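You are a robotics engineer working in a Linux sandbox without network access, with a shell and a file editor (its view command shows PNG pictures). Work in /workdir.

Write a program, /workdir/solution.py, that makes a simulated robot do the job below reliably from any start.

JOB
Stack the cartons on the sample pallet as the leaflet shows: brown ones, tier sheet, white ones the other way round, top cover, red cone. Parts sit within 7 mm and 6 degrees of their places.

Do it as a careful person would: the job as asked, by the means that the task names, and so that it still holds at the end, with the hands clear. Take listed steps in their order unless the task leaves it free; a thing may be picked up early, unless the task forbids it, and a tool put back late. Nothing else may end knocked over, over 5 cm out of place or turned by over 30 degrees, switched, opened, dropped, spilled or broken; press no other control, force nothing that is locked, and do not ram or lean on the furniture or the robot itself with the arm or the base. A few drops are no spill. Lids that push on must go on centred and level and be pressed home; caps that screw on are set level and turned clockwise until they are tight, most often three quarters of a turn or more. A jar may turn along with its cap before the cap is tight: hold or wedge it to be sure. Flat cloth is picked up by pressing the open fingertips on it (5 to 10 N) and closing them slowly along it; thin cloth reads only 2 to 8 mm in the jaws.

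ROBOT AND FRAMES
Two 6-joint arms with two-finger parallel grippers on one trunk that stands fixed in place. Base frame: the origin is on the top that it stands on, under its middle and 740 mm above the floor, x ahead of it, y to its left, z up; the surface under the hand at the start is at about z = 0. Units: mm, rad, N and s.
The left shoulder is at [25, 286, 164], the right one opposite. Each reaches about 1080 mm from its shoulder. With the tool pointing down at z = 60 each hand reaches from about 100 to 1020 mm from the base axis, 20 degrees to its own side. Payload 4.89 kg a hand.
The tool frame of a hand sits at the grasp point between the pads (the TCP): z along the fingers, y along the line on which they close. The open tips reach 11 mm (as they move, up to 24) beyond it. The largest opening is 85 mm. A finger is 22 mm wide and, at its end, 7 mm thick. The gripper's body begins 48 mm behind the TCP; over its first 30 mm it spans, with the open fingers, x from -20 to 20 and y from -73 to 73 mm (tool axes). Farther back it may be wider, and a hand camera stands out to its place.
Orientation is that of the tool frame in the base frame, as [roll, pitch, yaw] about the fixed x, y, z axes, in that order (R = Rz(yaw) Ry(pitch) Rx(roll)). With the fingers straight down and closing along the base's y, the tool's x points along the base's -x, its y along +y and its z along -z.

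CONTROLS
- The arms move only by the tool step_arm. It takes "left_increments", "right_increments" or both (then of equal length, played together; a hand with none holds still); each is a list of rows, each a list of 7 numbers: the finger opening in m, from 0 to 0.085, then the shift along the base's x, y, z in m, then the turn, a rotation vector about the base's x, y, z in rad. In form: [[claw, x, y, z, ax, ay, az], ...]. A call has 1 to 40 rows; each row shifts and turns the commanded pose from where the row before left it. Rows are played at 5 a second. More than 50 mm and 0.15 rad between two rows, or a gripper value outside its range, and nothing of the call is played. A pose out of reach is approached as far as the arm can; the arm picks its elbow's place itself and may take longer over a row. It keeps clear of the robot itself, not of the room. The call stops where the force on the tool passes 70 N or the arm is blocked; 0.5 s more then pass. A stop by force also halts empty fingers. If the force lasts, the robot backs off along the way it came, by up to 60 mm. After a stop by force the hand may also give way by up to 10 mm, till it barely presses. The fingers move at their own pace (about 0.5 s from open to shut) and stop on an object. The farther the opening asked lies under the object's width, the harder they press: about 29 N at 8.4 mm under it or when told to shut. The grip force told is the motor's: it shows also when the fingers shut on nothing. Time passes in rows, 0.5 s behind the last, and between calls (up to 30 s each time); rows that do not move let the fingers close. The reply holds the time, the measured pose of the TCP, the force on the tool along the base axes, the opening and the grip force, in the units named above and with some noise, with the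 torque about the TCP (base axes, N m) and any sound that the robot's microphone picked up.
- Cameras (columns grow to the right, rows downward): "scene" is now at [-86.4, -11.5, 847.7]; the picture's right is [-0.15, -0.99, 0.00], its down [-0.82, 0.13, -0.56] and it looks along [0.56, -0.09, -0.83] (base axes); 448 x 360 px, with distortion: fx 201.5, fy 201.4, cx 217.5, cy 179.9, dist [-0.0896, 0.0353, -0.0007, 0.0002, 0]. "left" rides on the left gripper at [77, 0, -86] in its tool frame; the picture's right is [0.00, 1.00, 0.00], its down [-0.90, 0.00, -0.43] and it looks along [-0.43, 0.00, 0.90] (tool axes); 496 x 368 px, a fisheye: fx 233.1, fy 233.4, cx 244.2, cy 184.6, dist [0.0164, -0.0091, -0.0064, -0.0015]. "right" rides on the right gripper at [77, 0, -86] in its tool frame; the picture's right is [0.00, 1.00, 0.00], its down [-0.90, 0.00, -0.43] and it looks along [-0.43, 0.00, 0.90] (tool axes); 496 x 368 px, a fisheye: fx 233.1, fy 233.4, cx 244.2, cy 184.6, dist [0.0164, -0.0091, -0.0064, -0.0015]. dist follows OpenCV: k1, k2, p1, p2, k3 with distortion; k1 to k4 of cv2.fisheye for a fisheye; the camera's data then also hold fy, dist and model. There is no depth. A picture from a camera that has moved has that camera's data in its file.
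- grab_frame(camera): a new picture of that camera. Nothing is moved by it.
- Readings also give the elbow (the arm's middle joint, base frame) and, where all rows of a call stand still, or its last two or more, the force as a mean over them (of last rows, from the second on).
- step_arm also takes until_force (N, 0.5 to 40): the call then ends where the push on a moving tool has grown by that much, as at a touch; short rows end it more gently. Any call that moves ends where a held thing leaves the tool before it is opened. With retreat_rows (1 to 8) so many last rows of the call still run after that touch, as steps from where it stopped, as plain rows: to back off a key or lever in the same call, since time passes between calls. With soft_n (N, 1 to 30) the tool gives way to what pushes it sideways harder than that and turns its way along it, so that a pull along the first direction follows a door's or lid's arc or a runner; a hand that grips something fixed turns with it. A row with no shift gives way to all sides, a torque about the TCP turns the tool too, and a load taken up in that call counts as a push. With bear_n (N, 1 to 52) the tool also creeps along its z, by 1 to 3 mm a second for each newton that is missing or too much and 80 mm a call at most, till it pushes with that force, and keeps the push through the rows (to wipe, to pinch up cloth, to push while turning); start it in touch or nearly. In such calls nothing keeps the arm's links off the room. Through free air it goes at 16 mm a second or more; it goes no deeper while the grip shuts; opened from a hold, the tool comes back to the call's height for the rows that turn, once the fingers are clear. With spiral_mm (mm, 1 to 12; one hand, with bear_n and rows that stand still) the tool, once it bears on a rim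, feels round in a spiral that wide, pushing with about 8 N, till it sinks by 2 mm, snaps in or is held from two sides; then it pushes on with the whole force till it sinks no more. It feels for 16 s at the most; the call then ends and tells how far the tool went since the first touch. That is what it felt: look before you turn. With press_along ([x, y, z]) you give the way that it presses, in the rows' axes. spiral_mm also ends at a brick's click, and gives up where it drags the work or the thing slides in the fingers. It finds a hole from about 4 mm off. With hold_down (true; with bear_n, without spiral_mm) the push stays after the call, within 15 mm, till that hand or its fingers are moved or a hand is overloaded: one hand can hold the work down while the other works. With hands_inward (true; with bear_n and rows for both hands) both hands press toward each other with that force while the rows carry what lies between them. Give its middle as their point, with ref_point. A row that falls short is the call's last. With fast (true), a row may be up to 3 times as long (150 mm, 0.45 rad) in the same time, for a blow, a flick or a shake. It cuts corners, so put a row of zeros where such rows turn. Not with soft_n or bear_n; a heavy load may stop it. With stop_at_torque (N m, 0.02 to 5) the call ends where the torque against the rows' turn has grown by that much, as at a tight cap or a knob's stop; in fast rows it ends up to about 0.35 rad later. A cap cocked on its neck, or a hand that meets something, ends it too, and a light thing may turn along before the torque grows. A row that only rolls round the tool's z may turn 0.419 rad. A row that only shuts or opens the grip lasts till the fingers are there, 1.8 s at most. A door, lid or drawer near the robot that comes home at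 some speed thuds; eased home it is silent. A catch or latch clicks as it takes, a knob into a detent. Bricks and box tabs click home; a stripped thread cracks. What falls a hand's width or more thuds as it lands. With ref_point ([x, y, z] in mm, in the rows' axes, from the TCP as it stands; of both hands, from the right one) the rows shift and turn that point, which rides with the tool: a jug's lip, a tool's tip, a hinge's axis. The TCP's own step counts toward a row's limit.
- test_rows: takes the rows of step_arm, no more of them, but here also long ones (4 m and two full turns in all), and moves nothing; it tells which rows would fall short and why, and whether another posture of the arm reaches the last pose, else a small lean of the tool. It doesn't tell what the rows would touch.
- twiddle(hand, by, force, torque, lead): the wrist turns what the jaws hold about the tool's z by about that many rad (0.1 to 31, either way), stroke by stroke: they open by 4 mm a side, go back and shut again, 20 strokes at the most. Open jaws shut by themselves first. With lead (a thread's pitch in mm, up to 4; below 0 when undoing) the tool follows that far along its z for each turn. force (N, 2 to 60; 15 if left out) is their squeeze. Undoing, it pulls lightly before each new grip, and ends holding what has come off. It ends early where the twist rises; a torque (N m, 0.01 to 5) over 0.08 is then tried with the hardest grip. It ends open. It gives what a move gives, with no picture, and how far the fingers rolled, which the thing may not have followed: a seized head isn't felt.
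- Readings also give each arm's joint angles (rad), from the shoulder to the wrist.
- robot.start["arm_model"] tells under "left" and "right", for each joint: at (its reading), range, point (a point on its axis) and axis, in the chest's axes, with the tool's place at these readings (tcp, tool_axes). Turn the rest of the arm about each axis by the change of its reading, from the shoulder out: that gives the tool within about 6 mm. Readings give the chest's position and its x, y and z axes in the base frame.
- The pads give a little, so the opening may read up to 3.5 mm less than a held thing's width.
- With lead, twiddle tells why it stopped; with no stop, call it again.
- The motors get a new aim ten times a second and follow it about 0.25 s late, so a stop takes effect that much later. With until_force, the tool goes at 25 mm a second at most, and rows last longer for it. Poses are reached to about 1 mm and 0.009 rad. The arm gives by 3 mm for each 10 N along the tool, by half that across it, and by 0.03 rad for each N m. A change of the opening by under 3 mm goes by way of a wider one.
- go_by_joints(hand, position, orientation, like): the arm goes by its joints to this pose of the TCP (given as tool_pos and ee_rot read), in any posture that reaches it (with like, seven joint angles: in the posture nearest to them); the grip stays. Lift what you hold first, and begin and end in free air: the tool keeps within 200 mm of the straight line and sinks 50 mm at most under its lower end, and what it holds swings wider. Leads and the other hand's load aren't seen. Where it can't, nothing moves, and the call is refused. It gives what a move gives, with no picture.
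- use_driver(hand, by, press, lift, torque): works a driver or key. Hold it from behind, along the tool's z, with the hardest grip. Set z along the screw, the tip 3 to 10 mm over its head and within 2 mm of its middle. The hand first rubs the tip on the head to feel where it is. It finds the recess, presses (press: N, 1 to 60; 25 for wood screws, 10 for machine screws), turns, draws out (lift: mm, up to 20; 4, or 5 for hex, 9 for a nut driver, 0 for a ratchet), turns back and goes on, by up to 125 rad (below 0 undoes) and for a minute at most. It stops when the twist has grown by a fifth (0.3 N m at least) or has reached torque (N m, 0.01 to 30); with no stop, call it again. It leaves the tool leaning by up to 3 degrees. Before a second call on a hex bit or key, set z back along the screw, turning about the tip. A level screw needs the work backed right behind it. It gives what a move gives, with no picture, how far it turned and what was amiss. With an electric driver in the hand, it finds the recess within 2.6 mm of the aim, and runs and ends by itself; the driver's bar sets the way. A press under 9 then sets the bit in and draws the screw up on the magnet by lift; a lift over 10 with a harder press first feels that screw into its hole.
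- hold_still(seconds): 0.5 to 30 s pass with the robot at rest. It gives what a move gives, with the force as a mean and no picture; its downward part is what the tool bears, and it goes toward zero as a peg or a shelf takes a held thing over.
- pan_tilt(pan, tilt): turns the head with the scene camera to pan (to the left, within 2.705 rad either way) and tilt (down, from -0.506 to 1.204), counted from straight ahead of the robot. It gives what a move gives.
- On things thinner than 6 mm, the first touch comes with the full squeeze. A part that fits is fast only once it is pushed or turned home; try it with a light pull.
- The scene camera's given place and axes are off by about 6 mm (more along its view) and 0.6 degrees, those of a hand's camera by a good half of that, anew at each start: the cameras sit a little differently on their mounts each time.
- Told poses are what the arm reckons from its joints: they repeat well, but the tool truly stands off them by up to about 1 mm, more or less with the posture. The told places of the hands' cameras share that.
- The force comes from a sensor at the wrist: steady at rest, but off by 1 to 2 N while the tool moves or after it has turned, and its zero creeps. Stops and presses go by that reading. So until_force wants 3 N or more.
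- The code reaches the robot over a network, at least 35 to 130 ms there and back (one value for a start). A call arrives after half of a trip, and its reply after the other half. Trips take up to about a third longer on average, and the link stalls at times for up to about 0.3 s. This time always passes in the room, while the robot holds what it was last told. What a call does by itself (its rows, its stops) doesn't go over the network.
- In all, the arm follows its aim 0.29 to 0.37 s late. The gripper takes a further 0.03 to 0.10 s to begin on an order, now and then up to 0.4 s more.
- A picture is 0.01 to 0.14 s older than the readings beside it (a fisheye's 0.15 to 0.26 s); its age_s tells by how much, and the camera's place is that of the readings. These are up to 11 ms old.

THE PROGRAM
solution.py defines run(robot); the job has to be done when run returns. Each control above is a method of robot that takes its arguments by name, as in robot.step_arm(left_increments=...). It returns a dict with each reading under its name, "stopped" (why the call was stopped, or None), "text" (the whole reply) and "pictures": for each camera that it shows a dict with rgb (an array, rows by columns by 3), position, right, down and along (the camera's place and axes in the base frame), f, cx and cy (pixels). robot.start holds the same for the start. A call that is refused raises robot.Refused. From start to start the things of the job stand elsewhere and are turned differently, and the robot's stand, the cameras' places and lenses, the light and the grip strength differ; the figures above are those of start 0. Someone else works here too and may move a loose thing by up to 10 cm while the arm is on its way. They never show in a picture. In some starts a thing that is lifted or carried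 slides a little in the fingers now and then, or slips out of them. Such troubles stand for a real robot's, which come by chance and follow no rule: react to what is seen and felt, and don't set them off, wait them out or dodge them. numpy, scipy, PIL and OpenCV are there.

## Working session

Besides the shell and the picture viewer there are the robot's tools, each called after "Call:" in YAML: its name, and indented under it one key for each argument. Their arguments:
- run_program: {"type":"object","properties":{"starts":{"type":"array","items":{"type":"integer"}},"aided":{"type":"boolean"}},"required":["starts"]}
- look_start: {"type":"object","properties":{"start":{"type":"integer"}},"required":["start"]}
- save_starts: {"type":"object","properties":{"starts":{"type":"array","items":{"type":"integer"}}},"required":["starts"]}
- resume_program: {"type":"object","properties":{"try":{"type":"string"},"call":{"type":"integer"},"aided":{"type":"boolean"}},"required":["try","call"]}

Start 0 reads:
clock: 0.0
left_tool_pos: [538.6, 156.6, 356.7]
left_ee_rot: [-3.141, 0.0, -3.141]
left_contact_force: [0.0, 0.0, 0.0]
left_torque: [0.0, 0.0, 0.0]
left_opening: 85.0
left_gripper_force: 0.2
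left_joint angles: [0.255, 0.089, 0.0, 1.452, 1.541, 1.571, 0.255]
left_elbow: [95.1, 404.0, 587.0]
right_tool_pos: [612.3, -422.4, 339.4]
right_ee_rot: [3.142, 0.0, 3.14]
right_contact_force: [0.0, 0.0, 0.0]
right_torque: [0.0, 0.0, 0.0]
right_opening: 85.0
right_gripper_force: 0.0
right_joint angles: [-0.25, 0.103, 0.0, 1.482, 1.585, 1.571, -0.248]
right_elbow: [104.0, -424.0, 587.1]
chest position: [-0.1, 0.0, 164.1]
chest axes: [[1.0, 0.0, 0.0], [0.0, 1.0, 0.0], [0.0, 0.0, 1.0]]
head pan, tilt: [-0.155, 0.974]
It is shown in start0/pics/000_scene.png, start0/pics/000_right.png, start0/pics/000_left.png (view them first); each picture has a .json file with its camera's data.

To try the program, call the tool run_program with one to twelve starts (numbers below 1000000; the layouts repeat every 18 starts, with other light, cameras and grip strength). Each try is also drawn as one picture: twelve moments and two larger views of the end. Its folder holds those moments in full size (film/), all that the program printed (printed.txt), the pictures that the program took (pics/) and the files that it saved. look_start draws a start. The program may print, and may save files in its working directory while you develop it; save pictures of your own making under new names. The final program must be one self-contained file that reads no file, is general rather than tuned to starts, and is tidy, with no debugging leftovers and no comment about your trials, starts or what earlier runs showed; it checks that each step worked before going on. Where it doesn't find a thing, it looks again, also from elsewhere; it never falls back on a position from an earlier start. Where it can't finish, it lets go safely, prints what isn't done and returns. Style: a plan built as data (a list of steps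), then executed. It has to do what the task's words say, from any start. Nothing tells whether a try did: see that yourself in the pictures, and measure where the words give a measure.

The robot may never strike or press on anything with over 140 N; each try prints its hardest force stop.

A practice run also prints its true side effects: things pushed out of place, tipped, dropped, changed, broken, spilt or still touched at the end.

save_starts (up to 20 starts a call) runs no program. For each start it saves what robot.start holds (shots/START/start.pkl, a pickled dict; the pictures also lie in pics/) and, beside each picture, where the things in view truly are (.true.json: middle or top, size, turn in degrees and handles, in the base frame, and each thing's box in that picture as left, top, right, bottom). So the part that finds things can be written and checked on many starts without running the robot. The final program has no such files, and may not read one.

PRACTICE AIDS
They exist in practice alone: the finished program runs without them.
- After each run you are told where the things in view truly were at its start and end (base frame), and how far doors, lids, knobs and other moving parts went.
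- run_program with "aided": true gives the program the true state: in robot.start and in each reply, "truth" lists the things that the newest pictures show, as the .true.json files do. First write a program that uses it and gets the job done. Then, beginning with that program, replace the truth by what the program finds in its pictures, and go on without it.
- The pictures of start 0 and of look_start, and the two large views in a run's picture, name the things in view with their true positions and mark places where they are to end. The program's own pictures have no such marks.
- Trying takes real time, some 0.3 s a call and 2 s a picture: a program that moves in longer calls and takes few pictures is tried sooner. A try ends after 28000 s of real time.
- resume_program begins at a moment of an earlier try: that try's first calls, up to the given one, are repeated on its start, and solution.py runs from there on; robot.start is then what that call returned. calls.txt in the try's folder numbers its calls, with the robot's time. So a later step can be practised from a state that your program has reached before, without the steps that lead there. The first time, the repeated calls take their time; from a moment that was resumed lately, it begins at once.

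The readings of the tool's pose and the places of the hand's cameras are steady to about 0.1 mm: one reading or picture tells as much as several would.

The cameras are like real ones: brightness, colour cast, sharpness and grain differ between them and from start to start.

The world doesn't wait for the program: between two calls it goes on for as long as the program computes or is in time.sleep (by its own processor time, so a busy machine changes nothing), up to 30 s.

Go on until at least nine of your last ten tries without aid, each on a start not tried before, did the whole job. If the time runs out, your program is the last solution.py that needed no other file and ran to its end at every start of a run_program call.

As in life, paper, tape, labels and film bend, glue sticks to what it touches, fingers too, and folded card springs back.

```bash
cd /workdir; ls -laR . | head -50; cat start0/pics/*.json; nproc; free -g
```

```text
.:
total 16
drwxr-xr-x  4 agent agent 4096 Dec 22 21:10 .
drwxr-xr-x 22 root  root  4096 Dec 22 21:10 ..
drwxr-xr-x  2 agent agent 4096 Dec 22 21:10 pics
drwxr-xr-x  3 agent agent 4096 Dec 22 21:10 start0

./pics:
total 8
drwxr-xr-x 2 agent agent 4096 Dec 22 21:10 .
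drwxr-xr-x 4 agent agent 4096 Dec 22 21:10 ..

./start0:
total 12
drwxr-xr-x 3 agent agent 4096 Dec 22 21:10 .
drwxr-xr-x 4 agent agent 4096 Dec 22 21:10 ..
drwxr-xr-x 2 agent agent 4096 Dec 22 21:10 pics

./start0/pics:
total 824
drwxr-xr-x 2 agent agent   4096 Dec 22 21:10 .
drwxr-xr-x 3 agent agent   4096 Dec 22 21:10 ..
-rw-r--r-- 1 agent agent    268 Jan  1  1970 000_left.json
-rw-r--r-- 1 agent agent 279641 Jan  1  1970 000_left.png
-rw-r--r-- 1 agent agent    269 Jan  1  1970 000_right.json
-rw-r--r-- 1 agent agent 268184 Jan  1  1970 000_right.png
-rw-r--r-- 1 agent agent    273 Jan  1  1970 000_scene.json
-rw-r--r-- 1 agent agent 268421 Jan  1  1970 000_scene.png
{"position": [462.4, 156.6, 442.1], "right": [-0.0005, 1.0, 0.0007], "down": [0.902, 0.0002, 0.4318], "along": [0.4318, 0.0008, -0.902], "f": 233.1, "cx": 244.2, "cy": 184.6, "fy": 233.4, "dist": [0.0164, -0.0091, -0.0064, -0.0015], "model": "fisheye", "age_s": 0.221}{"position": [535.1, -421.9, 425.0], "right": [0.0011, 1.0, 0.0009], "down": [0.902, -0.0014, 0.4318], "along": [0.4318, 0.0003, -0.902], "f": 233.1, "cx": 244.2, "cy": 184.6, "fy": 233.4, "dist": [0.0164, -0.0091, -0.0064, -0.0015], "model": "fisheye", "age_s": 0.227}{"position": [-86.4, -11.5, 847.7], "right": [-0.155, -0.9879, 0.0], "down": [-0.8171, 0.1282, -0.562], "along": [0.5552, -0.0871, -0.8271], "f": 201.5, "cx": 217.5, "cy": 179.9, "fy": 201.4, "dist": [-0.0896, 0.0353, -0.0007, 0.0002, 0], "model": "radial", "age_s": 0.023}2
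               total        used        free      shared  buff/cache   available
Mem:               3           0           3           0           0           3
Swap:              0           0           0
```

View /workdir/start0/pics/000_scene.png

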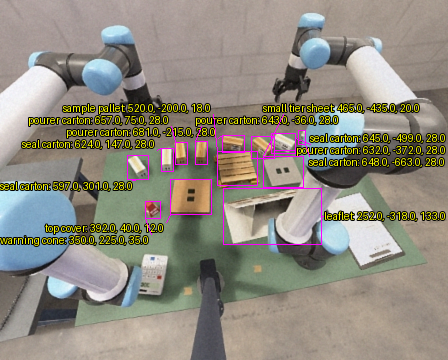

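View /workdir/start0/pics/000_right.png

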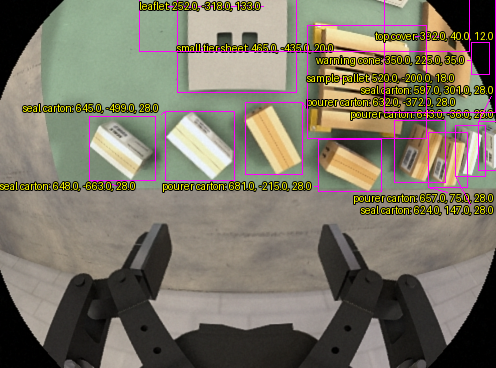

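View /workdir/start0/pics/000_left.png

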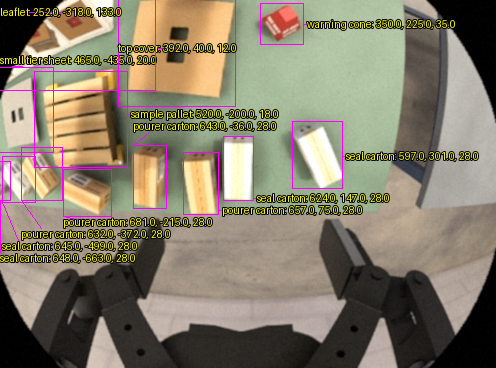

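Call:
save_starts:
  starts: [0,1,2,3,4,5,6,7,8,9,10,11,12,13,14,15,16,17]

```text
shots/0: start.pkl, pics/000_scene.true.json, pics/000_right.true.json, pics/000_left.true.json
shots/1: start.pkl, pics/000_scene.true.json, pics/000_right.true.json, pics/000_left.true.json
shots/2: start.pkl, pics/000_scene.true.json, pics/000_right.true.json, pics/000_left.true.json
shots/3: start.pkl, pics/000_scene.true.json, pics/000_right.true.json, pics/000_left.true.json
shots/4: start.pkl, pics/000_scene.true.json, pics/000_right.true.json, pics/000_left.true.json
shots/5: start.pkl, pics/000_scene.true.json, pics/000_right.true.json, pics/000_left.true.json
shots/6: start.pkl, pics/000_scene.true.json, pics/000_right.true.json, pics/000_left.true.json
shots/7: start.pkl, pics/000_scene.true.json, pics/000_right.true.json, pics/000_left.true.json
shots/8: start.pkl, pics/000_scene.true.json, pics/000_right.true.json, pics/000_left.true.json
shots/9: start.pkl, pics/000_scene.true.json, pics/000_right.true.json, pics/000_left.true.json
shots/10: start.pkl, pics/000_scene.true.json, pics/000_right.true.json, pics/000_left.true.json
shots/11: start.pkl, pics/000_scene.true.json, pics/000_right.true.json, pics/000_left.true.json
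shots/12: start.pkl, pics/000_scene.true.json, pics/000_right.true.json, pics/000_left.true.json
shots/13: start.pkl, pics/000_scene.true.json, pics/000_right.true.json, pics/000_left.true.json
shots/14: start.pkl, pics/000_scene.true.json, pics/000_right.true.json, pics/000_left.true.json
shots/15: start.pkl, pics/000_scene.true.json, pics/000_right.true.json, pics/000_left.true.json
shots/16: start.pkl, pics/000_scene.true.json, pics/000_right.true.json, pics/000_left.true.json
shots/17: start.pkl, pics/000_scene.true.json, pics/000_right.true.json, pics/000_left.true.json
```

Call:
look_start:
  start: 0

```text
clock: 0.0
left_tool_pos: [538.6, 156.6, 356.7]
left_ee_rot: [-3.141, 0.0, -3.141]
left_contact_force: [0.0, 0.0, 0.0]
left_torque: [0.0, 0.0, 0.0]
left_opening: 85.0
left_gripper_force: 0.2
left_joint angles: [0.255, 0.089, 0.0, 1.452, 1.541, 1.571, 0.255]
left_elbow: [95.1, 404.0, 587.0]
right_tool_pos: [612.3, -422.4, 339.4]
right_ee_rot: [3.142, 0.0, 3.14]
right_contact_force: [0.0, 0.0, 0.0]
right_torque: [0.0, 0.0, 0.0]
right_opening: 85.0
right_gripper_force: 0.0
right_joint angles: [-0.25, 0.103, 0.0, 1.482, 1.585, 1.571, -0.248]
right_elbow: [104.0, -424.0, 587.1]
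chest position: [-0.1, 0.0, 164.1]
chest axes: [[1.0, 0.0, 0.0], [0.0, 1.0, 0.0], [0.0, 0.0, 1.0]]
head pan, tilt: [-0.155, 0.974]
pictures: runs/002_start0/pics/000_scene.png, runs/002_start0/pics/000_right.png, runs/002_start0/pics/000_left.png
```

```bash
cd /workdir; ls -R shots/0 runs; cat shots/0/pics/000_scene.true.json; python3 -c "
import pickle
d=pickle.load(open('shots/0/start.pkl','rb'))
for k,v in d.items():
    if k!='pictures': print(k,':',v)
for k,v in d['pictures'].items():
    print(k,{a:(b if a!='rgb' else b.shape) for a,b in v.items()})
"; python3 -c "import cv2,scipy,numpy;print(cv2.__version__,scipy.__version__,numpy.__version__)"; pip list 2>/dev/null
```

```text
runs:
002_start0

runs/002_start0:
pics

runs/002_start0/pics:
000_left.json
000_left.png
000_right.json
000_right.png
000_scene.json
000_scene.png

shots/0:
pics
start.pkl

shots/0/pics:
000_left.json
000_left.png
000_left.true.json
000_right.json
000_right.png
000_right.true.json
000_scene.json
000_scene.png
000_scene.true.json
{"time_s": 0.0, "things": [{"name": "pourer carton", "centre": [681.0, -215.0, 28.0], "size": [110.0, 50.0, 55.0], "yaw": -113.0, "tilt": 0, "foot_top_z": [0.0, 55.0], "box": [222, 135, 244, 152]}, {"name": "pourer carton", "centre": [643.0, -36.0, 28.0], "size": [110.0, 50.0, 55.0], "yaw": 169.0, "tilt": 0, "foot_top_z": [0.0, 55.0], "box": [195, 141, 207, 164]}, {"name": "pourer carton", "centre": [632.0, -372.0, 28.0], "size": [110.0, 50.0, 55.0], "yaw": -149.0, "tilt": 0, "foot_top_z": [0.0, 55.0], "box": [251, 136, 274, 158]}, {"name": "pourer carton", "centre": [657.0, 75.0, 28.0], "size": [110.0, 50.0, 55.0], "yaw": -177.0, "tilt": 0, "foot_top_z": [0.0, 55.0], "box": [175, 142, 187, 164]}, {"name": "seal carton", "centre": [624.0, 147.0, 28.0], "size": [110.0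, 50.0, 55.0], "yaw": -1.0, "tilt": 0, "foot_top_z": [0.0, 55.0], "box": [161, 148, 173, 171]}, {"name": "seal carton", "centre": [645.0, -499.0, 28.0], "size": [110.0, 50.0, 55.0], "yaw": 44.0, "tilt": 0, "foot_top_z": [0.0, 55.0], "box": [271, 133, 295, 153]}, {"name": "seal carton", "centre": [597.0, 301.0, 28.0], "size": [110.0, 50.0, 55.0], "yaw": -150.0, "tilt": 0, "foot_top_z": [0.0, 55.0], "box": [127, 155, 148, 179]}, {"name": "seal carton", "centre": [648.0, -663.0, 28.0], "size": [110.0, 50.0, 55.0], "yaw": -131.0, "tilt": 0, "foot_top_z": [0.0, 55.0], "box": [298, 130, 305, 144]}, {"name": "small tier sheet", "centre": [465.0, -435.0, 20.0], "size": [166.0, 166.0, 4.0], "yaw": 90.0, "tilt": 0, "foot_top_z": [18.0, 22.0], "box": [263, 156, 303, 187]}, {"name": "top cover", "centre": [392.0, 40.0, 12.0], "size": [176.0, 176.0, 23.0], "yaw": 171.0, "tilt": 0, "foot_top_z": [0.0, 23.0], "box": [170, 179, 211, 214]}, {"name": "warning cone", "centre": [350.0, 225.0, 35.0], "size": [54.0, 54.0, 70.0], "yaw": -56.0, "tilt": 0, "foot_top_z": [0.0, 70.0], "box": [145, 201, 160, 218]}, {"name": "sample pallet", "centre": [520.0, -200.0, 18.0], "size": [176.0, 176.0, 36.0], "yaw": 90.0, "tilt": 0, "foot_top_z": [0.0, 36.0], "box": [217, 151, 257, 185]}, {"name": "leaflet", "centre": [252.0, -318.0, 133.0], "size": [420.0, 193.0, 265.0], "yaw": 94.0, "tilt": 0, "foot_top_z": [0.0, 265.0], "box": [223, 188, 321, 244]}]}stopped : None
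text : clock: 0.0
left_tool_pos: [538.6, 156.6, 356.7]
left_ee_rot: [-3.141, 0.0, -3.141]
left_contact_force: [0.0, 0.0, 0.0]
left_torque: [0.0, 0.0, 0.0]
left_opening: 85.0
left_gripper_force: 0.2
left_joint angles: [0.255, 0.089, 0.0, 1.452, 1.541, 1.571, 0.255]
left_elbow: [95.1, 404.0, 587.0]
right_tool_pos: [612.3, -422.4, 339.4]
right_ee_rot: [3.142, 0.0, 3.14]
right_contact_force: [0.0, 0.0, 0.0]
right_torque: [0.0, 0.0, 0.0]
right_opening: 85.0
right_gripper_force: 0.0
right_joint angles: [-0.25, 0.103, 0.0, 1.482, 1.585, 1.571, -0.248]
right_elbow: [104.0, -424.0, 587.1]
chest position: [-0.1, 0.0, 164.1]
chest axes: [[1.0, 0.0, 0.0], [0.0, 1.0, 0.0], [0.0, 0.0, 1.0]]
head pan, tilt: [-0.155, 0.974]
clock : 0.0
left_tool_pos : [538.6, 156.6, 356.7]
left_ee_rot : [-3.141, 0.0, -3.141]
left_contact_force : [0.0, 0.0, 0.0]
left_torque : [0.0, 0.0, 0.0]
left_opening : 85.0
left_gripper_force : 0.2
left_joint angles : [0.255, 0.089, 0.0, 1.452, 1.541, 1.571, 0.255]
left_elbow : [95.1, 404.0, 587.0]
right_tool_pos : [612.3, -422.4, 339.4]
right_ee_rot : [3.142, 0.0, 3.14]
right_contact_force : [0.0, 0.0, 0.0]
right_torque : [0.0, 0.0, 0.0]
right_opening : 85.0
right_gripper_force : 0.0
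right_joint angles : [-0.25, 0.103, 0.0, 1.482, 1.585, 1.571, -0.248]
right_elbow : [104.0, -424.0, 587.1]
chest position : [-0.1, 0.0, 164.1]
chest axes : [[1.0, 0.0, 0.0], [0.0, 1.0, 0.0], [0.0, 0.0, 1.0]]
head pan, tilt : [-0.155, 0.974]
arm_model : {'left': {'at': [0.25534, 0.08936, 0.0, 1.45211, 1.54165, 1.57045, 0.25552], 'range': [[-2.96706, 2.96706], [-1.65806, 1.95477], [0.0, 0.0], [0.03491, 2.86234], [-1.15192, 4.76475], [-2.96706, 2.96706], [-3.05433, 3.05433]], 'point': [[60.0, 420.0, 0.0], [25.1, 286.5, 0.0], [25.1, 286.5, 0.0], [94.9, 403.6, 423.3], [474.1, 304.7, 434.8], [442.0, 181.8, 434.8], [538.7, 156.5, 334.8]], 'axis': [[0.0, 0.0, -1.0], [0.2526, 0.9676, 0.0], [0.0, 0.0, 0.0], [0.2526, 0.9676, 0.0], [-0.2526, -0.9676, 0.0], [0.9676, -0.2526, 0.0001], [0.0, 0.0004, 1.0]], 'slides': [False, False, False, False, False, False, False], 'tcp': [538.7, 156.4, 192.8], 'tool_axes': [[-1.0, -0.0001, 0.0], [-0.0001, 1.0, -0.0004], [0.0, -0.0004, -1.0]]}, 'right': {'at': [-0.24941, 0.10297, 0.0, 1.48178, 1.58493, 1.5708, -0.24766], 'range': [[-2.96706, 2.96706], [-1.65806, 1.95477], [0.0, 0.0], [0.03491, 2.86234], [-1.15192, 4.76475], [-2.96706, 2.96706], [-3.05433, 3.05433]], 'point': [[60.0, -420.0, 0.0], [94.1, -286.3, 0.0], [94.1, -286.3, 0.0], [104.1, -424.0, 422.8], [483.9, -520.8, 417.3], [515.3, -397.7, 417.3], [612.2, -422.4, 317.3]], 'axis': [[0.0, 0.0, 1.0], [0.2469, 0.969, 0.0], [0.0, 0.0, 0.0], [0.2469, 0.969, 0.0], [-0.2469, -0.969, 0.0], [-0.969, 0.2469, -0.0003], [0.0002, -0.0001, -1.0]], 'slides': [False, False, False, False, False, False, False], 'tcp': [612.2, -422.4, 175.3], 'tool_axes': [[-1.0, 0.0018, -0.0002], [0.0018, 1.0, -0.0001], [0.0002, -0.0001, -1.0]]}}
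scene {'position': array([-86.4, -11.5, 847.7]), 'right': array([-0.155 , -0.9879,  0.    ]), 'down': array([-0.8171,  0.1282, -0.562 ]), 'along': array([ 0.5552, -0.0871, -0.8271]), 'f': 201.5, 'cx': 217.5, 'cy': 179.9, 'fy': 201.4, 'dist': array([-0.0896,  0.0353, -0.0007,  0.0002,  0.    ]), 'model': 'radial', 'age_s': 0.023, 'rgb': (360, 448, 3)}
right {'position': array([ 535.1, -421.9,  425. ]), 'right': array([1.1e-03, 1.0e+00, 9.0e-04]), 'down': array([ 0.902 , -0.0014,  0.4318]), 'along': array([ 4.318e-01,  3.000e-04, -9.020e-01]), 'f': 233.1, 'cx': 244.2, 'cy': 184.6, 'fy': 233.4, 'dist': array([ 0.0164, -0.0091, -0.0064, -0.0015]), 'model': 'fisheye', 'age_s': 0.227, 'rgb': (368, 496, 3)}
left {'position': array([462.4, 156.6, 442.1]), 'right': array([-5.e-04,  1.e+00,  7.e-04]), 'down': array([9.020e-01, 2.000e-04, 4.318e-01]), 'along': array([ 4.318e-01,  8.000e-04, -9.020e-01]), 'f': 233.1, 'cx': 244.2, 'cy': 184.6, 'fy': 233.4, 'dist': array([ 0.0164, -0.0091, -0.0064, -0.0015]), 'model': 'fisheye', 'age_s': 0.221, 'rgb': (368, 496, 3)}
4.12.0 1.16.1 2.3.5
```

```bash
cd /workdir; mkdir -p dev; cat > dev/mont.py <<'E'
import pickle,cv2,numpy as np,json
for g in range(3):
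    rows=[]
    for s in range(g*6,g*6+6):
        d=pickle.load(open(f'shots/{s}/start.pkl','rb'))
        im=d['pictures']['scene']['rgb'][:,:,::-1]
        im=cv2.resize(im,None,fx=1.45,fy=1.45,interpolation=cv2.INTER_CUBIC)
        im=cv2.resize(im,(650,522))
        cv2.putText(im,str(s),(10,30),0,1,(0,0,255),2)
        rows.append(im)
    cv2.imwrite(f'dev/m{g}.png',np.vstack([np.hstack(rows[:3]),np.hstack(rows[3:])]))
d=pickle.load(open(f'shots/0/start.pkl','rb'))
for c in d['pictures']:
    cv2.imwrite(f'dev/s0_{c}.png',cv2.resize(d['pictures'][c]['rgb'][:,:,::-1],None,fx=3,fy=3,interpolation=cv2.INTER_CUBIC))
for s in range(18):
    d=pickle.load(open(f'shots/{s}/start.pkl','rb'))
    T={}
    for c in ['scene','left','right']:
        for t in json.load(open(f'shots/{s}/pics/000_{c}.true.json'))['things']:
            T[(t['name'],tuple(t['centre']))]=t
    print('START',s,d['left_tool_pos'],d['right_tool_pos'],d['head pan, tilt'],d['chest position'],[ (p['rgb'].shape,p['f']) for p in d['pictures'].values()])
    for k in sorted(T):
        t=T[k]
        if s<6 or 'carton' not in t['name']: print('  ',t['name'],t['centre'],t['size'],t['yaw'],t['tilt'],t['foot_top_z'],{a:b for a,b in t.items() if a not in('name','centre','size','yaw','tilt','foot_top_z','box')})
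E
python3 dev/mont.py
```

```text
START 0 [538.6, 156.6, 356.7] [612.3, -422.4, 339.4] [-0.155, 0.974] [-0.1, 0.0, 164.1] [((360, 448, 3), 201.5), ((368, 496, 3), 233.1), ((368, 496, 3), 233.1)]
   leaflet [252.0, -318.0, 133.0] [420.0, 193.0, 265.0] 94.0 0 [0.0, 265.0] {}
   pourer carton [632.0, -372.0, 28.0] [110.0, 50.0, 55.0] -149.0 0 [0.0, 55.0] {}
   pourer carton [643.0, -36.0, 28.0] [110.0, 50.0, 55.0] 169.0 0 [0.0, 55.0] {}
   pourer carton [657.0, 75.0, 28.0] [110.0, 50.0, 55.0] -177.0 0 [0.0, 55.0] {}
   pourer carton [681.0, -215.0, 28.0] [110.0, 50.0, 55.0] -113.0 0 [0.0, 55.0] {}
   sample pallet [520.0, -200.0, 18.0] [176.0, 176.0, 36.0] 90.0 0 [0.0, 36.0] {}
   seal carton [597.0, 301.0, 28.0] [110.0, 50.0, 55.0] -150.0 0 [0.0, 55.0] {}
   seal carton [624.0, 147.0, 28.0] [110.0, 50.0, 55.0] -1.0 0 [0.0, 55.0] {}
   seal carton [645.0, -499.0, 28.0] [110.0, 50.0, 55.0] 44.0 0 [0.0, 55.0] {}
   seal carton [648.0, -663.0, 28.0] [110.0, 50.0, 55.0] -131.0 0 [0.0, 55.0] {}
   small tier sheet [465.0, -435.0, 20.0] [166.0, 166.0, 4.0] 90.0 0 [18.0, 22.0] {}
   top cover [392.0, 40.0, 12.0] [176.0, 176.0, 23.0] 171.0 0 [0.0, 23.0] {}
   warning cone [350.0, 225.0, 35.0] [54.0, 54.0, 70.0] -56.0 0 [0.0, 70.0] {}
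START 1 [534.9, 167.9, 303.3] [573.1, -401.6, 305.6] [-0.044, 0.956] [0.1, -0.0, 164.2] [((360, 448, 3), 195.6), ((368, 496, 3), 233.1), ((368, 496, 3), 233.1)]
   leaflet [228.0, -238.0, 133.0] [420.0, 193.0, 265.0] 88.0 0 [0.0, 265.0] {}
   pourer carton [636.0, -405.0, 28.0] [110.0, 50.0, 55.0] -176.0 0 [0.0, 55.0] {}
   pourer carton [663.0, 9.0, 28.0] [110.0, 50.0, 55.0] -175.0 0 [0.0, 55.0] {}
   pourer carton [665.0, 96.0, 28.0] [110.0, 50.0, 55.0] -173.0 0 [0.0, 55.0] {}
   pourer carton [667.0, -325.0, 28.0] [110.0, 50.0, 55.0] 0.0 0 [0.0, 55.0] {}
   sample pallet [520.0, -150.0, 18.0] [176.0, 176.0, 36.0] 90.0 0 [0.0, 36.0] {}
   seal carton [592.0, -565.0, 28.0] [110.0, 50.0, 55.0] 170.0 0 [0.0, 55.0] {}
   seal carton [630.0, 358.0, 28.0] [110.0, 50.0, 55.0] 124.0 0 [0.0, 55.0] {}
   seal carton [651.0, 184.0, 28.0] [110.0, 50.0, 55.0] 177.0 0 [0.0, 55.0] {}
   seal carton [673.0, -137.0, 28.0] [110.0, 50.0, 55.0] 95.0 0 [0.0, 55.0] {}
   small tier sheet [465.0, -385.0, 20.0] [166.0, 166.0, 4.0] 90.0 0 [18.0, 22.0] {}
   top cover [385.0, 85.0, 12.0] [176.0, 176.0, 23.0] 87.0 0 [0.0, 23.0] {}
   warning cone [475.0, 241.0, 35.0] [54.0, 54.0, 70.0] -122.0 0 [0.0, 70.0] {}
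START 2 [531.4, 178.2, 286.0] [532.7, -344.3, 271.3] [-0.103, 0.935] [-0.1, -0.1, 163.9] [((360, 448, 3), 210.7), ((368, 496, 3), 233.1), ((368, 496, 3), 233.1)]
   leaflet [222.0, -122.0, 133.0] [420.0, 193.0, 265.0] 102.0 0 [0.0, 265.0] {}
   pourer carton [640.0, 91.0, 28.0] [110.0, 50.0, 55.0] -174.0 0 [0.0, 55.0] {}
   pourer carton [647.0, -414.0, 28.0] [110.0, 50.0, 55.0] 105.0 0 [0.0, 55.0] {}
   pourer carton [660.0, -304.0, 28.0] [110.0, 50.0, 55.0] -5.0 0 [0.0, 55.0] {}
   pourer carton [682.0, -15.0, 28.0] [110.0, 50.0, 55.0] 79.0 0 [0.0, 55.0] {}
   sample pallet [520.0, -150.0, 18.0] [176.0, 176.0, 36.0] 90.0 0 [0.0, 36.0] {}
   seal carton [444.0, 342.0, 28.0] [110.0, 50.0, 55.0] 25.0 0 [0.0, 55.0] {}
   seal carton [508.0, -577.0, 28.0] [110.0, 50.0, 55.0] 137.0 0 [0.0, 55.0] {}
   seal carton [626.0, -610.0, 28.0] [110.0, 50.0, 55.0] 80.0 0 [0.0, 55.0] {}
   seal carton [632.0, 190.0, 28.0] [110.0, 50.0, 55.0] -177.0 0 [0.0, 55.0] {}
   small tier sheet [465.0, -385.0, 20.0] [166.0, 166.0, 4.0] 90.0 0 [18.0, 22.0] {}
   top cover [465.0, 85.0, 12.0] [176.0, 176.0, 23.0] 90.0 0 [0.0, 23.0] {}
   warning cone [452.0, 230.0, 35.0] [54.0, 54.0, 70.0] 13.0 0 [0.0, 70.0] {}
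START 3 [516.3, 220.8, 252.0] [519.7, -211.5, 311.2] [-0.195, 0.967] [0.0, -0.1, 163.9] [((360, 448, 3), 248.2), ((368, 496, 3), 233.1), ((368, 496, 3), 233.1)]
   leaflet [243.0, -233.0, 133.0] [420.0, 193.0, 265.0] 89.0 0 [0.0, 265.0] {}
   pourer carton [606.0, 127.0, 28.0] [110.0, 50.0, 55.0] 8.0 0 [0.0, 55.0] {}
   pourer carton [637.0, -376.0, 28.0] [110.0, 50.0, 55.0] 150.0 0 [0.0, 55.0] {}
   pourer carton [643.0, 29.0, 28.0] [110.0, 50.0, 55.0] -13.0 0 [0.0, 55.0] {}
   pourer carton [685.0, -240.0, 28.0] [110.0, 50.0, 55.0] -48.0 0 [0.0, 55.0] {}
   sample pallet [520.0, -150.0, 18.0] [176.0, 176.0, 36.0] 90.0 0 [0.0, 36.0] {}
   seal carton [602.0, -647.0, 28.0] [110.0, 50.0, 55.0] 28.0 0 [0.0, 55.0] {}
   seal carton [631.0, 344.0, 28.0] [110.0, 50.0, 55.0] 175.0 0 [0.0, 55.0] {}
   seal carton [652.0, 241.0, 28.0] [110.0, 50.0, 55.0] -175.0 0 [0.0, 55.0] {}
   seal carton [664.0, -500.0, 28.0] [110.0, 50.0, 55.0] -168.0 0 [0.0, 55.0] {}
   small tier sheet [465.0, -385.0, 20.0] [166.0, 166.0, 4.0] 90.0 0 [18.0, 22.0] {}
   top cover [357.0, 115.0, 12.0] [176.0, 176.0, 23.0] 180.0 0 [0.0, 23.0] {}
   warning cone [423.0, 290.0, 35.0] [54.0, 54.0, 70.0] -151.0 0 [0.0, 70.0] {}
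START 4 [538.1, 158.1, 294.4] [585.9, -347.4, 286.1] [-0.138, 0.888] [-0.1, 0.1, 163.9] [((360, 448, 3), 223.5), ((368, 496, 3), 233.1), ((368, 496, 3), 233.1)]
   leaflet [191.0, -35.0, 133.0] [420.0, 193.0, 265.0] 95.0 0 [0.0, 265.0] {}
   pourer carton [612.0, 105.0, 28.0] [110.0, 50.0, 55.0] -126.0 0 [0.0, 55.0] {}
   pourer carton [666.0, -409.0, 28.0] [110.0, 50.0, 55.0] -148.0 0 [0.0, 55.0] {}
   pourer carton [681.0, -49.0, 28.0] [110.0, 50.0, 55.0] 116.0 0 [0.0, 55.0] {}
   pourer carton [687.0, -218.0, 28.0] [110.0, 50.0, 55.0] 74.0 0 [0.0, 55.0] {}
   sample pallet [520.0, -150.0, 18.0] [176.0, 176.0, 36.0] 90.0 0 [0.0, 36.0] {}
   seal carton [352.0, 295.0, 28.0] [110.0, 50.0, 55.0] -84.0 0 [0.0, 55.0] {}
   seal carton [499.0, -620.0, 28.0] [110.0, 50.0, 55.0] -2.0 0 [0.0, 55.0] {}
   seal carton [625.0, 300.0, 28.0] [110.0, 50.0, 55.0] 160.0 0 [0.0, 55.0] {}
   seal carton [627.0, -544.0, 28.0] [110.0, 50.0, 55.0] 63.0 0 [0.0, 55.0] {}
   small tier sheet [465.0, -385.0, 20.0] [166.0, 166.0, 4.0] 90.0 0 [18.0, 22.0] {}
   top cover [426.0, 92.0, 12.0] [176.0, 176.0, 23.0] 11.0 0 [0.0, 23.0] {}
   warning cone [484.0, 304.0, 35.0] [54.0, 54.0, 70.0] 102.0 0 [0.0, 70.0] {}
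START 5 [534.5, 170.8, 344.6] [454.1, -329.4, 273.7] [-0.225, 0.948] [-0.0, 0.1, 163.9] [((360, 448, 3), 252.8), ((368, 496, 3), 233.1), ((368, 496, 3), 233.1)]
   leaflet [211.0, -92.0, 133.0] [420.0, 193.0, 265.0] 87.0 0 [0.0, 265.0] {}
   pourer carton [632.0, 17.0, 28.0] [110.0, 50.0, 55.0] 24.0 0 [0.0, 55.0] {}
   pourer carton [669.0, -397.0, 28.0] [110.0, 50.0, 55.0] -180.0 0 [0.0, 55.0] {}
   pourer carton [675.0, -309.0, 28.0] [110.0, 50.0, 55.0] -178.0 0 [0.0, 55.0] {}
   pourer carton [691.0, -166.0, 28.0] [110.0, 50.0, 55.0] 78.0 0 [0.0, 55.0] {}
   sample pallet [520.0, -150.0, 18.0] [176.0, 176.0, 36.0] 90.0 0 [0.0, 36.0] {}
   seal carton [573.0, -595.0, 28.0] [110.0, 50.0, 55.0] 1.0 0 [0.0, 55.0] {}
   seal carton [628.0, 130.0, 28.0] [110.0, 50.0, 55.0] -176.0 0 [0.0, 55.0] {}
   seal carton [631.0, 257.0, 28.0] [110.0, 50.0, 55.0] -151.0 0 [0.0, 55.0] {}
   seal carton [671.0, -486.0, 28.0] [110.0, 50.0, 55.0] 168.0 0 [0.0, 55.0] {}
   small tier sheet [465.0, -385.0, 20.0] [166.0, 166.0, 4.0] 90.0 0 [18.0, 22.0] {}
   top cover [438.0, 76.0, 12.0] [176.0, 176.0, 23.0] 93.0 0 [0.0, 23.0] {}
   warning cone [501.0, 219.0, 35.0] [54.0, 54.0, 70.0] 158.0 0 [0.0, 70.0] {}
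START 6 [598.4, 244.8, 332.3] [570.9, -294.0, 305.7] [-0.199, 0.963] [-0.1, -0.0, 163.9] [((360, 448, 3), 190.8), ((368, 496, 3), 233.1), ((368, 496, 3), 233.1)]
   leaflet [247.0, -252.0, 133.0] [420.0, 193.0, 265.0] 86.0 0 [0.0, 265.0] {}
   sample pallet [520.0, -150.0, 18.0] [176.0, 176.0, 36.0] 90.0 0 [0.0, 36.0] {}
   small tier sheet [465.0, -385.0, 20.0] [166.0, 166.0, 4.0] 90.0 0 [18.0, 22.0] {}
   top cover [436.0, 130.0, 12.0] [176.0, 176.0, 23.0] 133.0 0 [0.0, 23.0] {}
   warning cone [534.0, 342.0, 35.0] [54.0, 54.0, 70.0] 149.0 0 [0.0, 70.0] {}
START 7 [545.4, 132.2, 319.3] [464.9, -314.5, 264.4] [-0.143, 0.955] [-0.0, -0.0, 164.1] [((360, 448, 3), 199.1), ((368, 496, 3), 233.1), ((368, 496, 3), 233.1)]
   leaflet [175.0, -81.0, 133.0] [420.0, 193.0, 265.0] 96.0 0 [0.0, 265.0] {}
   sample pallet [520.0, -150.0, 18.0] [176.0, 176.0, 36.0] 90.0 0 [0.0, 36.0] {}
   small tier sheet [465.0, -385.0, 20.0] [166.0, 166.0, 4.0] 90.0 0 [18.0, 22.0] {}
   top cover [433.0, 77.0, 12.0] [176.0, 176.0, 23.0] 35.0 0 [0.0, 23.0] {}
   warning cone [359.0, 277.0, 35.0] [54.0, 54.0, 70.0] 168.0 0 [0.0, 70.0] {}
START 8 [548.7, 118.8, 313.3] [562.4, -383.5, 289.3] [-0.075, 0.845] [0.0, -0.0, 164.0] [((360, 448, 3), 238.2), ((368, 496, 3), 233.1), ((368, 496, 3), 233.1)]
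   sample pallet [520.0, -150.0, 18.0] [176.0, 176.0, 36.0] 90.0 0 [0.0, 36.0] {}
   small tier sheet [465.0, -385.0, 20.0] [166.0, 166.0, 4.0] 90.0 0 [18.0, 22.0] {}
   top cover [442.0, 67.0, 12.0] [176.0, 176.0, 23.0] 85.0 0 [0.0, 23.0] {}
   warning cone [399.0, 215.0, 35.0] [54.0, 54.0, 70.0] -76.0 0 [0.0, 70.0] {}
START 9 [528.9, 188.5, 281.7] [653.3, -281.9, 271.7] [-0.105, 0.986] [0.0, -0.1, 164.1] [((360, 448, 3), 191.1), ((368, 496, 3), 233.1), ((368, 496, 3), 233.1)]
   sample pallet [520.0, -150.0, 18.0] [176.0, 176.0, 36.0] 90.0 0 [0.0, 36.0] {}
   small tier sheet [465.0, -385.0, 20.0] [166.0, 166.0, 4.0] 90.0 0 [18.0, 22.0] {}
   top cover [349.0, 86.0, 12.0] [176.0, 176.0, 23.0] -97.0 0 [0.0, 23.0] {}
   warning cone [520.0, 312.0, 35.0] [54.0, 54.0, 70.0] -143.0 0 [0.0, 70.0] {}
START 10 [542.9, 142.5, 333.7] [489.8, -359.0, 259.4] [-0.288, 0.993] [-0.1, -0.1, 164.0] [((360, 448, 3), 183.3), ((368, 496, 3), 233.1), ((368, 496, 3), 233.1)]
   leaflet [256.0, -164.0, 133.0] [420.0, 193.0, 265.0] 88.0 0 [0.0, 265.0] {}
   sample pallet [520.0, -200.0, 18.0] [176.0, 176.0, 36.0] 90.0 0 [0.0, 36.0] {}
   small tier sheet [465.0, -435.0, 20.0] [166.0, 166.0, 4.0] 90.0 0 [18.0, 22.0] {}
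   top cover [381.0, 227.0, 12.0] [176.0, 176.0, 23.0] 4.0 0 [0.0, 23.0] {}
   warning cone [532.0, 157.0, 35.0] [54.0, 54.0, 70.0] 133.0 0 [0.0, 70.0] {}
START 11 [558.8, 49.4, 289.0] [356.1, -313.1, 252.2] [-0.257, 0.948] [0.2, 0.1, 163.9] [((360, 448, 3), 192.3), ((368, 496, 3), 233.1), ((368, 496, 3), 233.1)]
   leaflet [181.0, -96.0, 133.0] [420.0, 193.0, 265.0] 96.0 0 [0.0, 265.0] {}
   sample pallet [520.0, -200.0, 18.0] [176.0, 176.0, 36.0] 90.0 0 [0.0, 36.0] {}
   small tier sheet [465.0, -435.0, 20.0] [166.0, 166.0, 4.0] 90.0 0 [18.0, 22.0] {}
   top cover [438.0, 20.0, 12.0] [176.0, 176.0, 23.0] 162.0 0 [0.0, 23.0] {}
   warning cone [389.0, 184.0, 35.0] [54.0, 54.0, 70.0] 88.0 0 [0.0, 70.0] {}
START 12 [578.9, 180.2, 323.8] [316.2, -225.7, 348.3] [-0.175, 0.988] [0.1, -0.0, 164.0] [((360, 448, 3), 220.7), ((368, 496, 3), 233.1), ((368, 496, 3), 233.1)]
   leaflet [191.0, -144.0, 133.0] [420.0, 193.0, 265.0] 89.0 0 [0.0, 265.0] {}
   sample pallet [520.0, -150.0, 18.0] [176.0, 176.0, 36.0] 90.0 0 [0.0, 36.0] {}
   small tier sheet [465.0, -385.0, 20.0] [166.0, 166.0, 4.0] 90.0 0 [18.0, 22.0] {}
   top cover [398.0, 262.0, 12.0] [176.0, 176.0, 23.0] 41.0 0 [0.0, 23.0] {}
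   warning cone [646.0, 318.0, 35.0] [54.0, 54.0, 70.0] 10.0 0 [0.0, 70.0] {}
START 13 [606.9, 212.8, 327.9] [393.8, -264.6, 307.2] [-0.253, 0.904] [-0.2, 0.1, 164.1] [((360, 448, 3), 183.8), ((368, 496, 3), 233.1), ((368, 496, 3), 233.1)]
   leaflet [193.0, -82.0, 133.0] [420.0, 193.0, 265.0] 84.0 0 [0.0, 265.0] {}
   sample pallet [520.0, -150.0, 18.0] [176.0, 176.0, 36.0] 90.0 0 [0.0, 36.0] {}
   small tier sheet [465.0, -385.0, 20.0] [166.0, 166.0, 4.0] 90.0 0 [18.0, 22.0] {}
   top cover [462.0, 77.0, 12.0] [176.0, 176.0, 23.0] 25.0 0 [0.0, 23.0] {}
   warning cone [370.0, 331.0, 35.0] [54.0, 54.0, 70.0] -95.0 0 [0.0, 70.0] {}
START 14 [553.2, 93.2, 326.8] [491.9, -269.5, 350.2] [-0.215, 0.911] [-0.1, -0.1, 164.2] [((360, 448, 3), 247.9), ((368, 496, 3), 233.1), ((368, 496, 3), 233.1)]
   leaflet [199.0, -164.0, 133.0] [420.0, 193.0, 265.0] 91.0 0 [0.0, 265.0] {}
   sample pallet [520.0, -150.0, 18.0] [176.0, 176.0, 36.0] 90.0 0 [0.0, 36.0] {}
   small tier sheet [465.0, -385.0, 20.0] [166.0, 166.0, 4.0] 90.0 0 [18.0, 22.0] {}
   top cover [454.0, 74.0, 12.0] [176.0, 176.0, 23.0] -171.0 0 [0.0, 23.0] {}
   warning cone [664.0, 245.0, 35.0] [54.0, 54.0, 70.0] 9.0 0 [0.0, 70.0] {}
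START 15 [536.2, 164.2, 355.1] [525.5, -317.7, 264.2] [-0.234, 0.955] [-0.0, -0.1, 164.0] [((360, 448, 3), 198.0), ((368, 496, 3), 233.1), ((368, 496, 3), 233.1)]
   leaflet [248.0, -91.0, 133.0] [420.0, 193.0, 265.0] 88.0 0 [0.0, 265.0] {}
   sample pallet [520.0, -150.0, 18.0] [176.0, 176.0, 36.0] 90.0 0 [0.0, 36.0] {}
   small tier sheet [465.0, -385.0, 20.0] [166.0, 166.0, 4.0] 90.0 0 [18.0, 22.0] {}
   top cover [465.0, 85.0, 12.0] [176.0, 176.0, 23.0] 90.0 0 [0.0, 23.0] {}
   warning cone [440.0, 291.0, 35.0] [54.0, 54.0, 70.0] -76.0 0 [0.0, 70.0] {}
START 16 [537.5, 159.4, 268.2] [394.3, -264.7, 320.4] [-0.182, 0.939] [-0.2, -0.0, 164.0] [((360, 448, 3), 217.8), ((368, 496, 3), 233.1), ((368, 496, 3), 233.1)]
   leaflet [195.0, -140.0, 133.0] [420.0, 193.0, 265.0] 88.0 0 [0.0, 265.0] {}
   sample pallet [520.0, -150.0, 18.0] [176.0, 176.0, 36.0] 90.0 0 [0.0, 36.0] {}
   small tier sheet [465.0, -385.0, 20.0] [166.0, 166.0, 4.0] 90.0 0 [18.0, 22.0] {}
   top cover [460.0, 112.0, 12.0] [176.0, 176.0, 23.0] 27.0 0 [0.0, 23.0] {}
   warning cone [639.0, 95.0, 35.0] [54.0, 54.0, 70.0] -106.0 0 [0.0, 70.0] {}
START 17 [553.6, 91.8, 322.9] [523.7, -343.7, 306.5] [-0.185, 0.949] [0.0, -0.0, 164.0] [((360, 448, 3), 207.9), ((368, 496, 3), 233.1), ((368, 496, 3), 233.1)]
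   leaflet [238.0, -53.0, 133.0] [420.0, 193.0, 265.0] 91.0 0 [0.0, 265.0] {}
   sample pallet [520.0, -150.0, 18.0] [176.0, 176.0, 36.0] 90.0 0 [0.0, 36.0] {}
   small tier sheet [465.0, -385.0, 20.0] [166.0, 166.0, 4.0] 90.0 0 [18.0, 22.0] {}
   top cover [480.0, 81.0, 12.0] [176.0, 176.0, 23.0] 179.0 0 [0.0, 23.0] {}
   warning cone [434.0, 243.0, 35.0] [54.0, 54.0, 70.0] -52.0 0 [0.0, 70.0] {}
```

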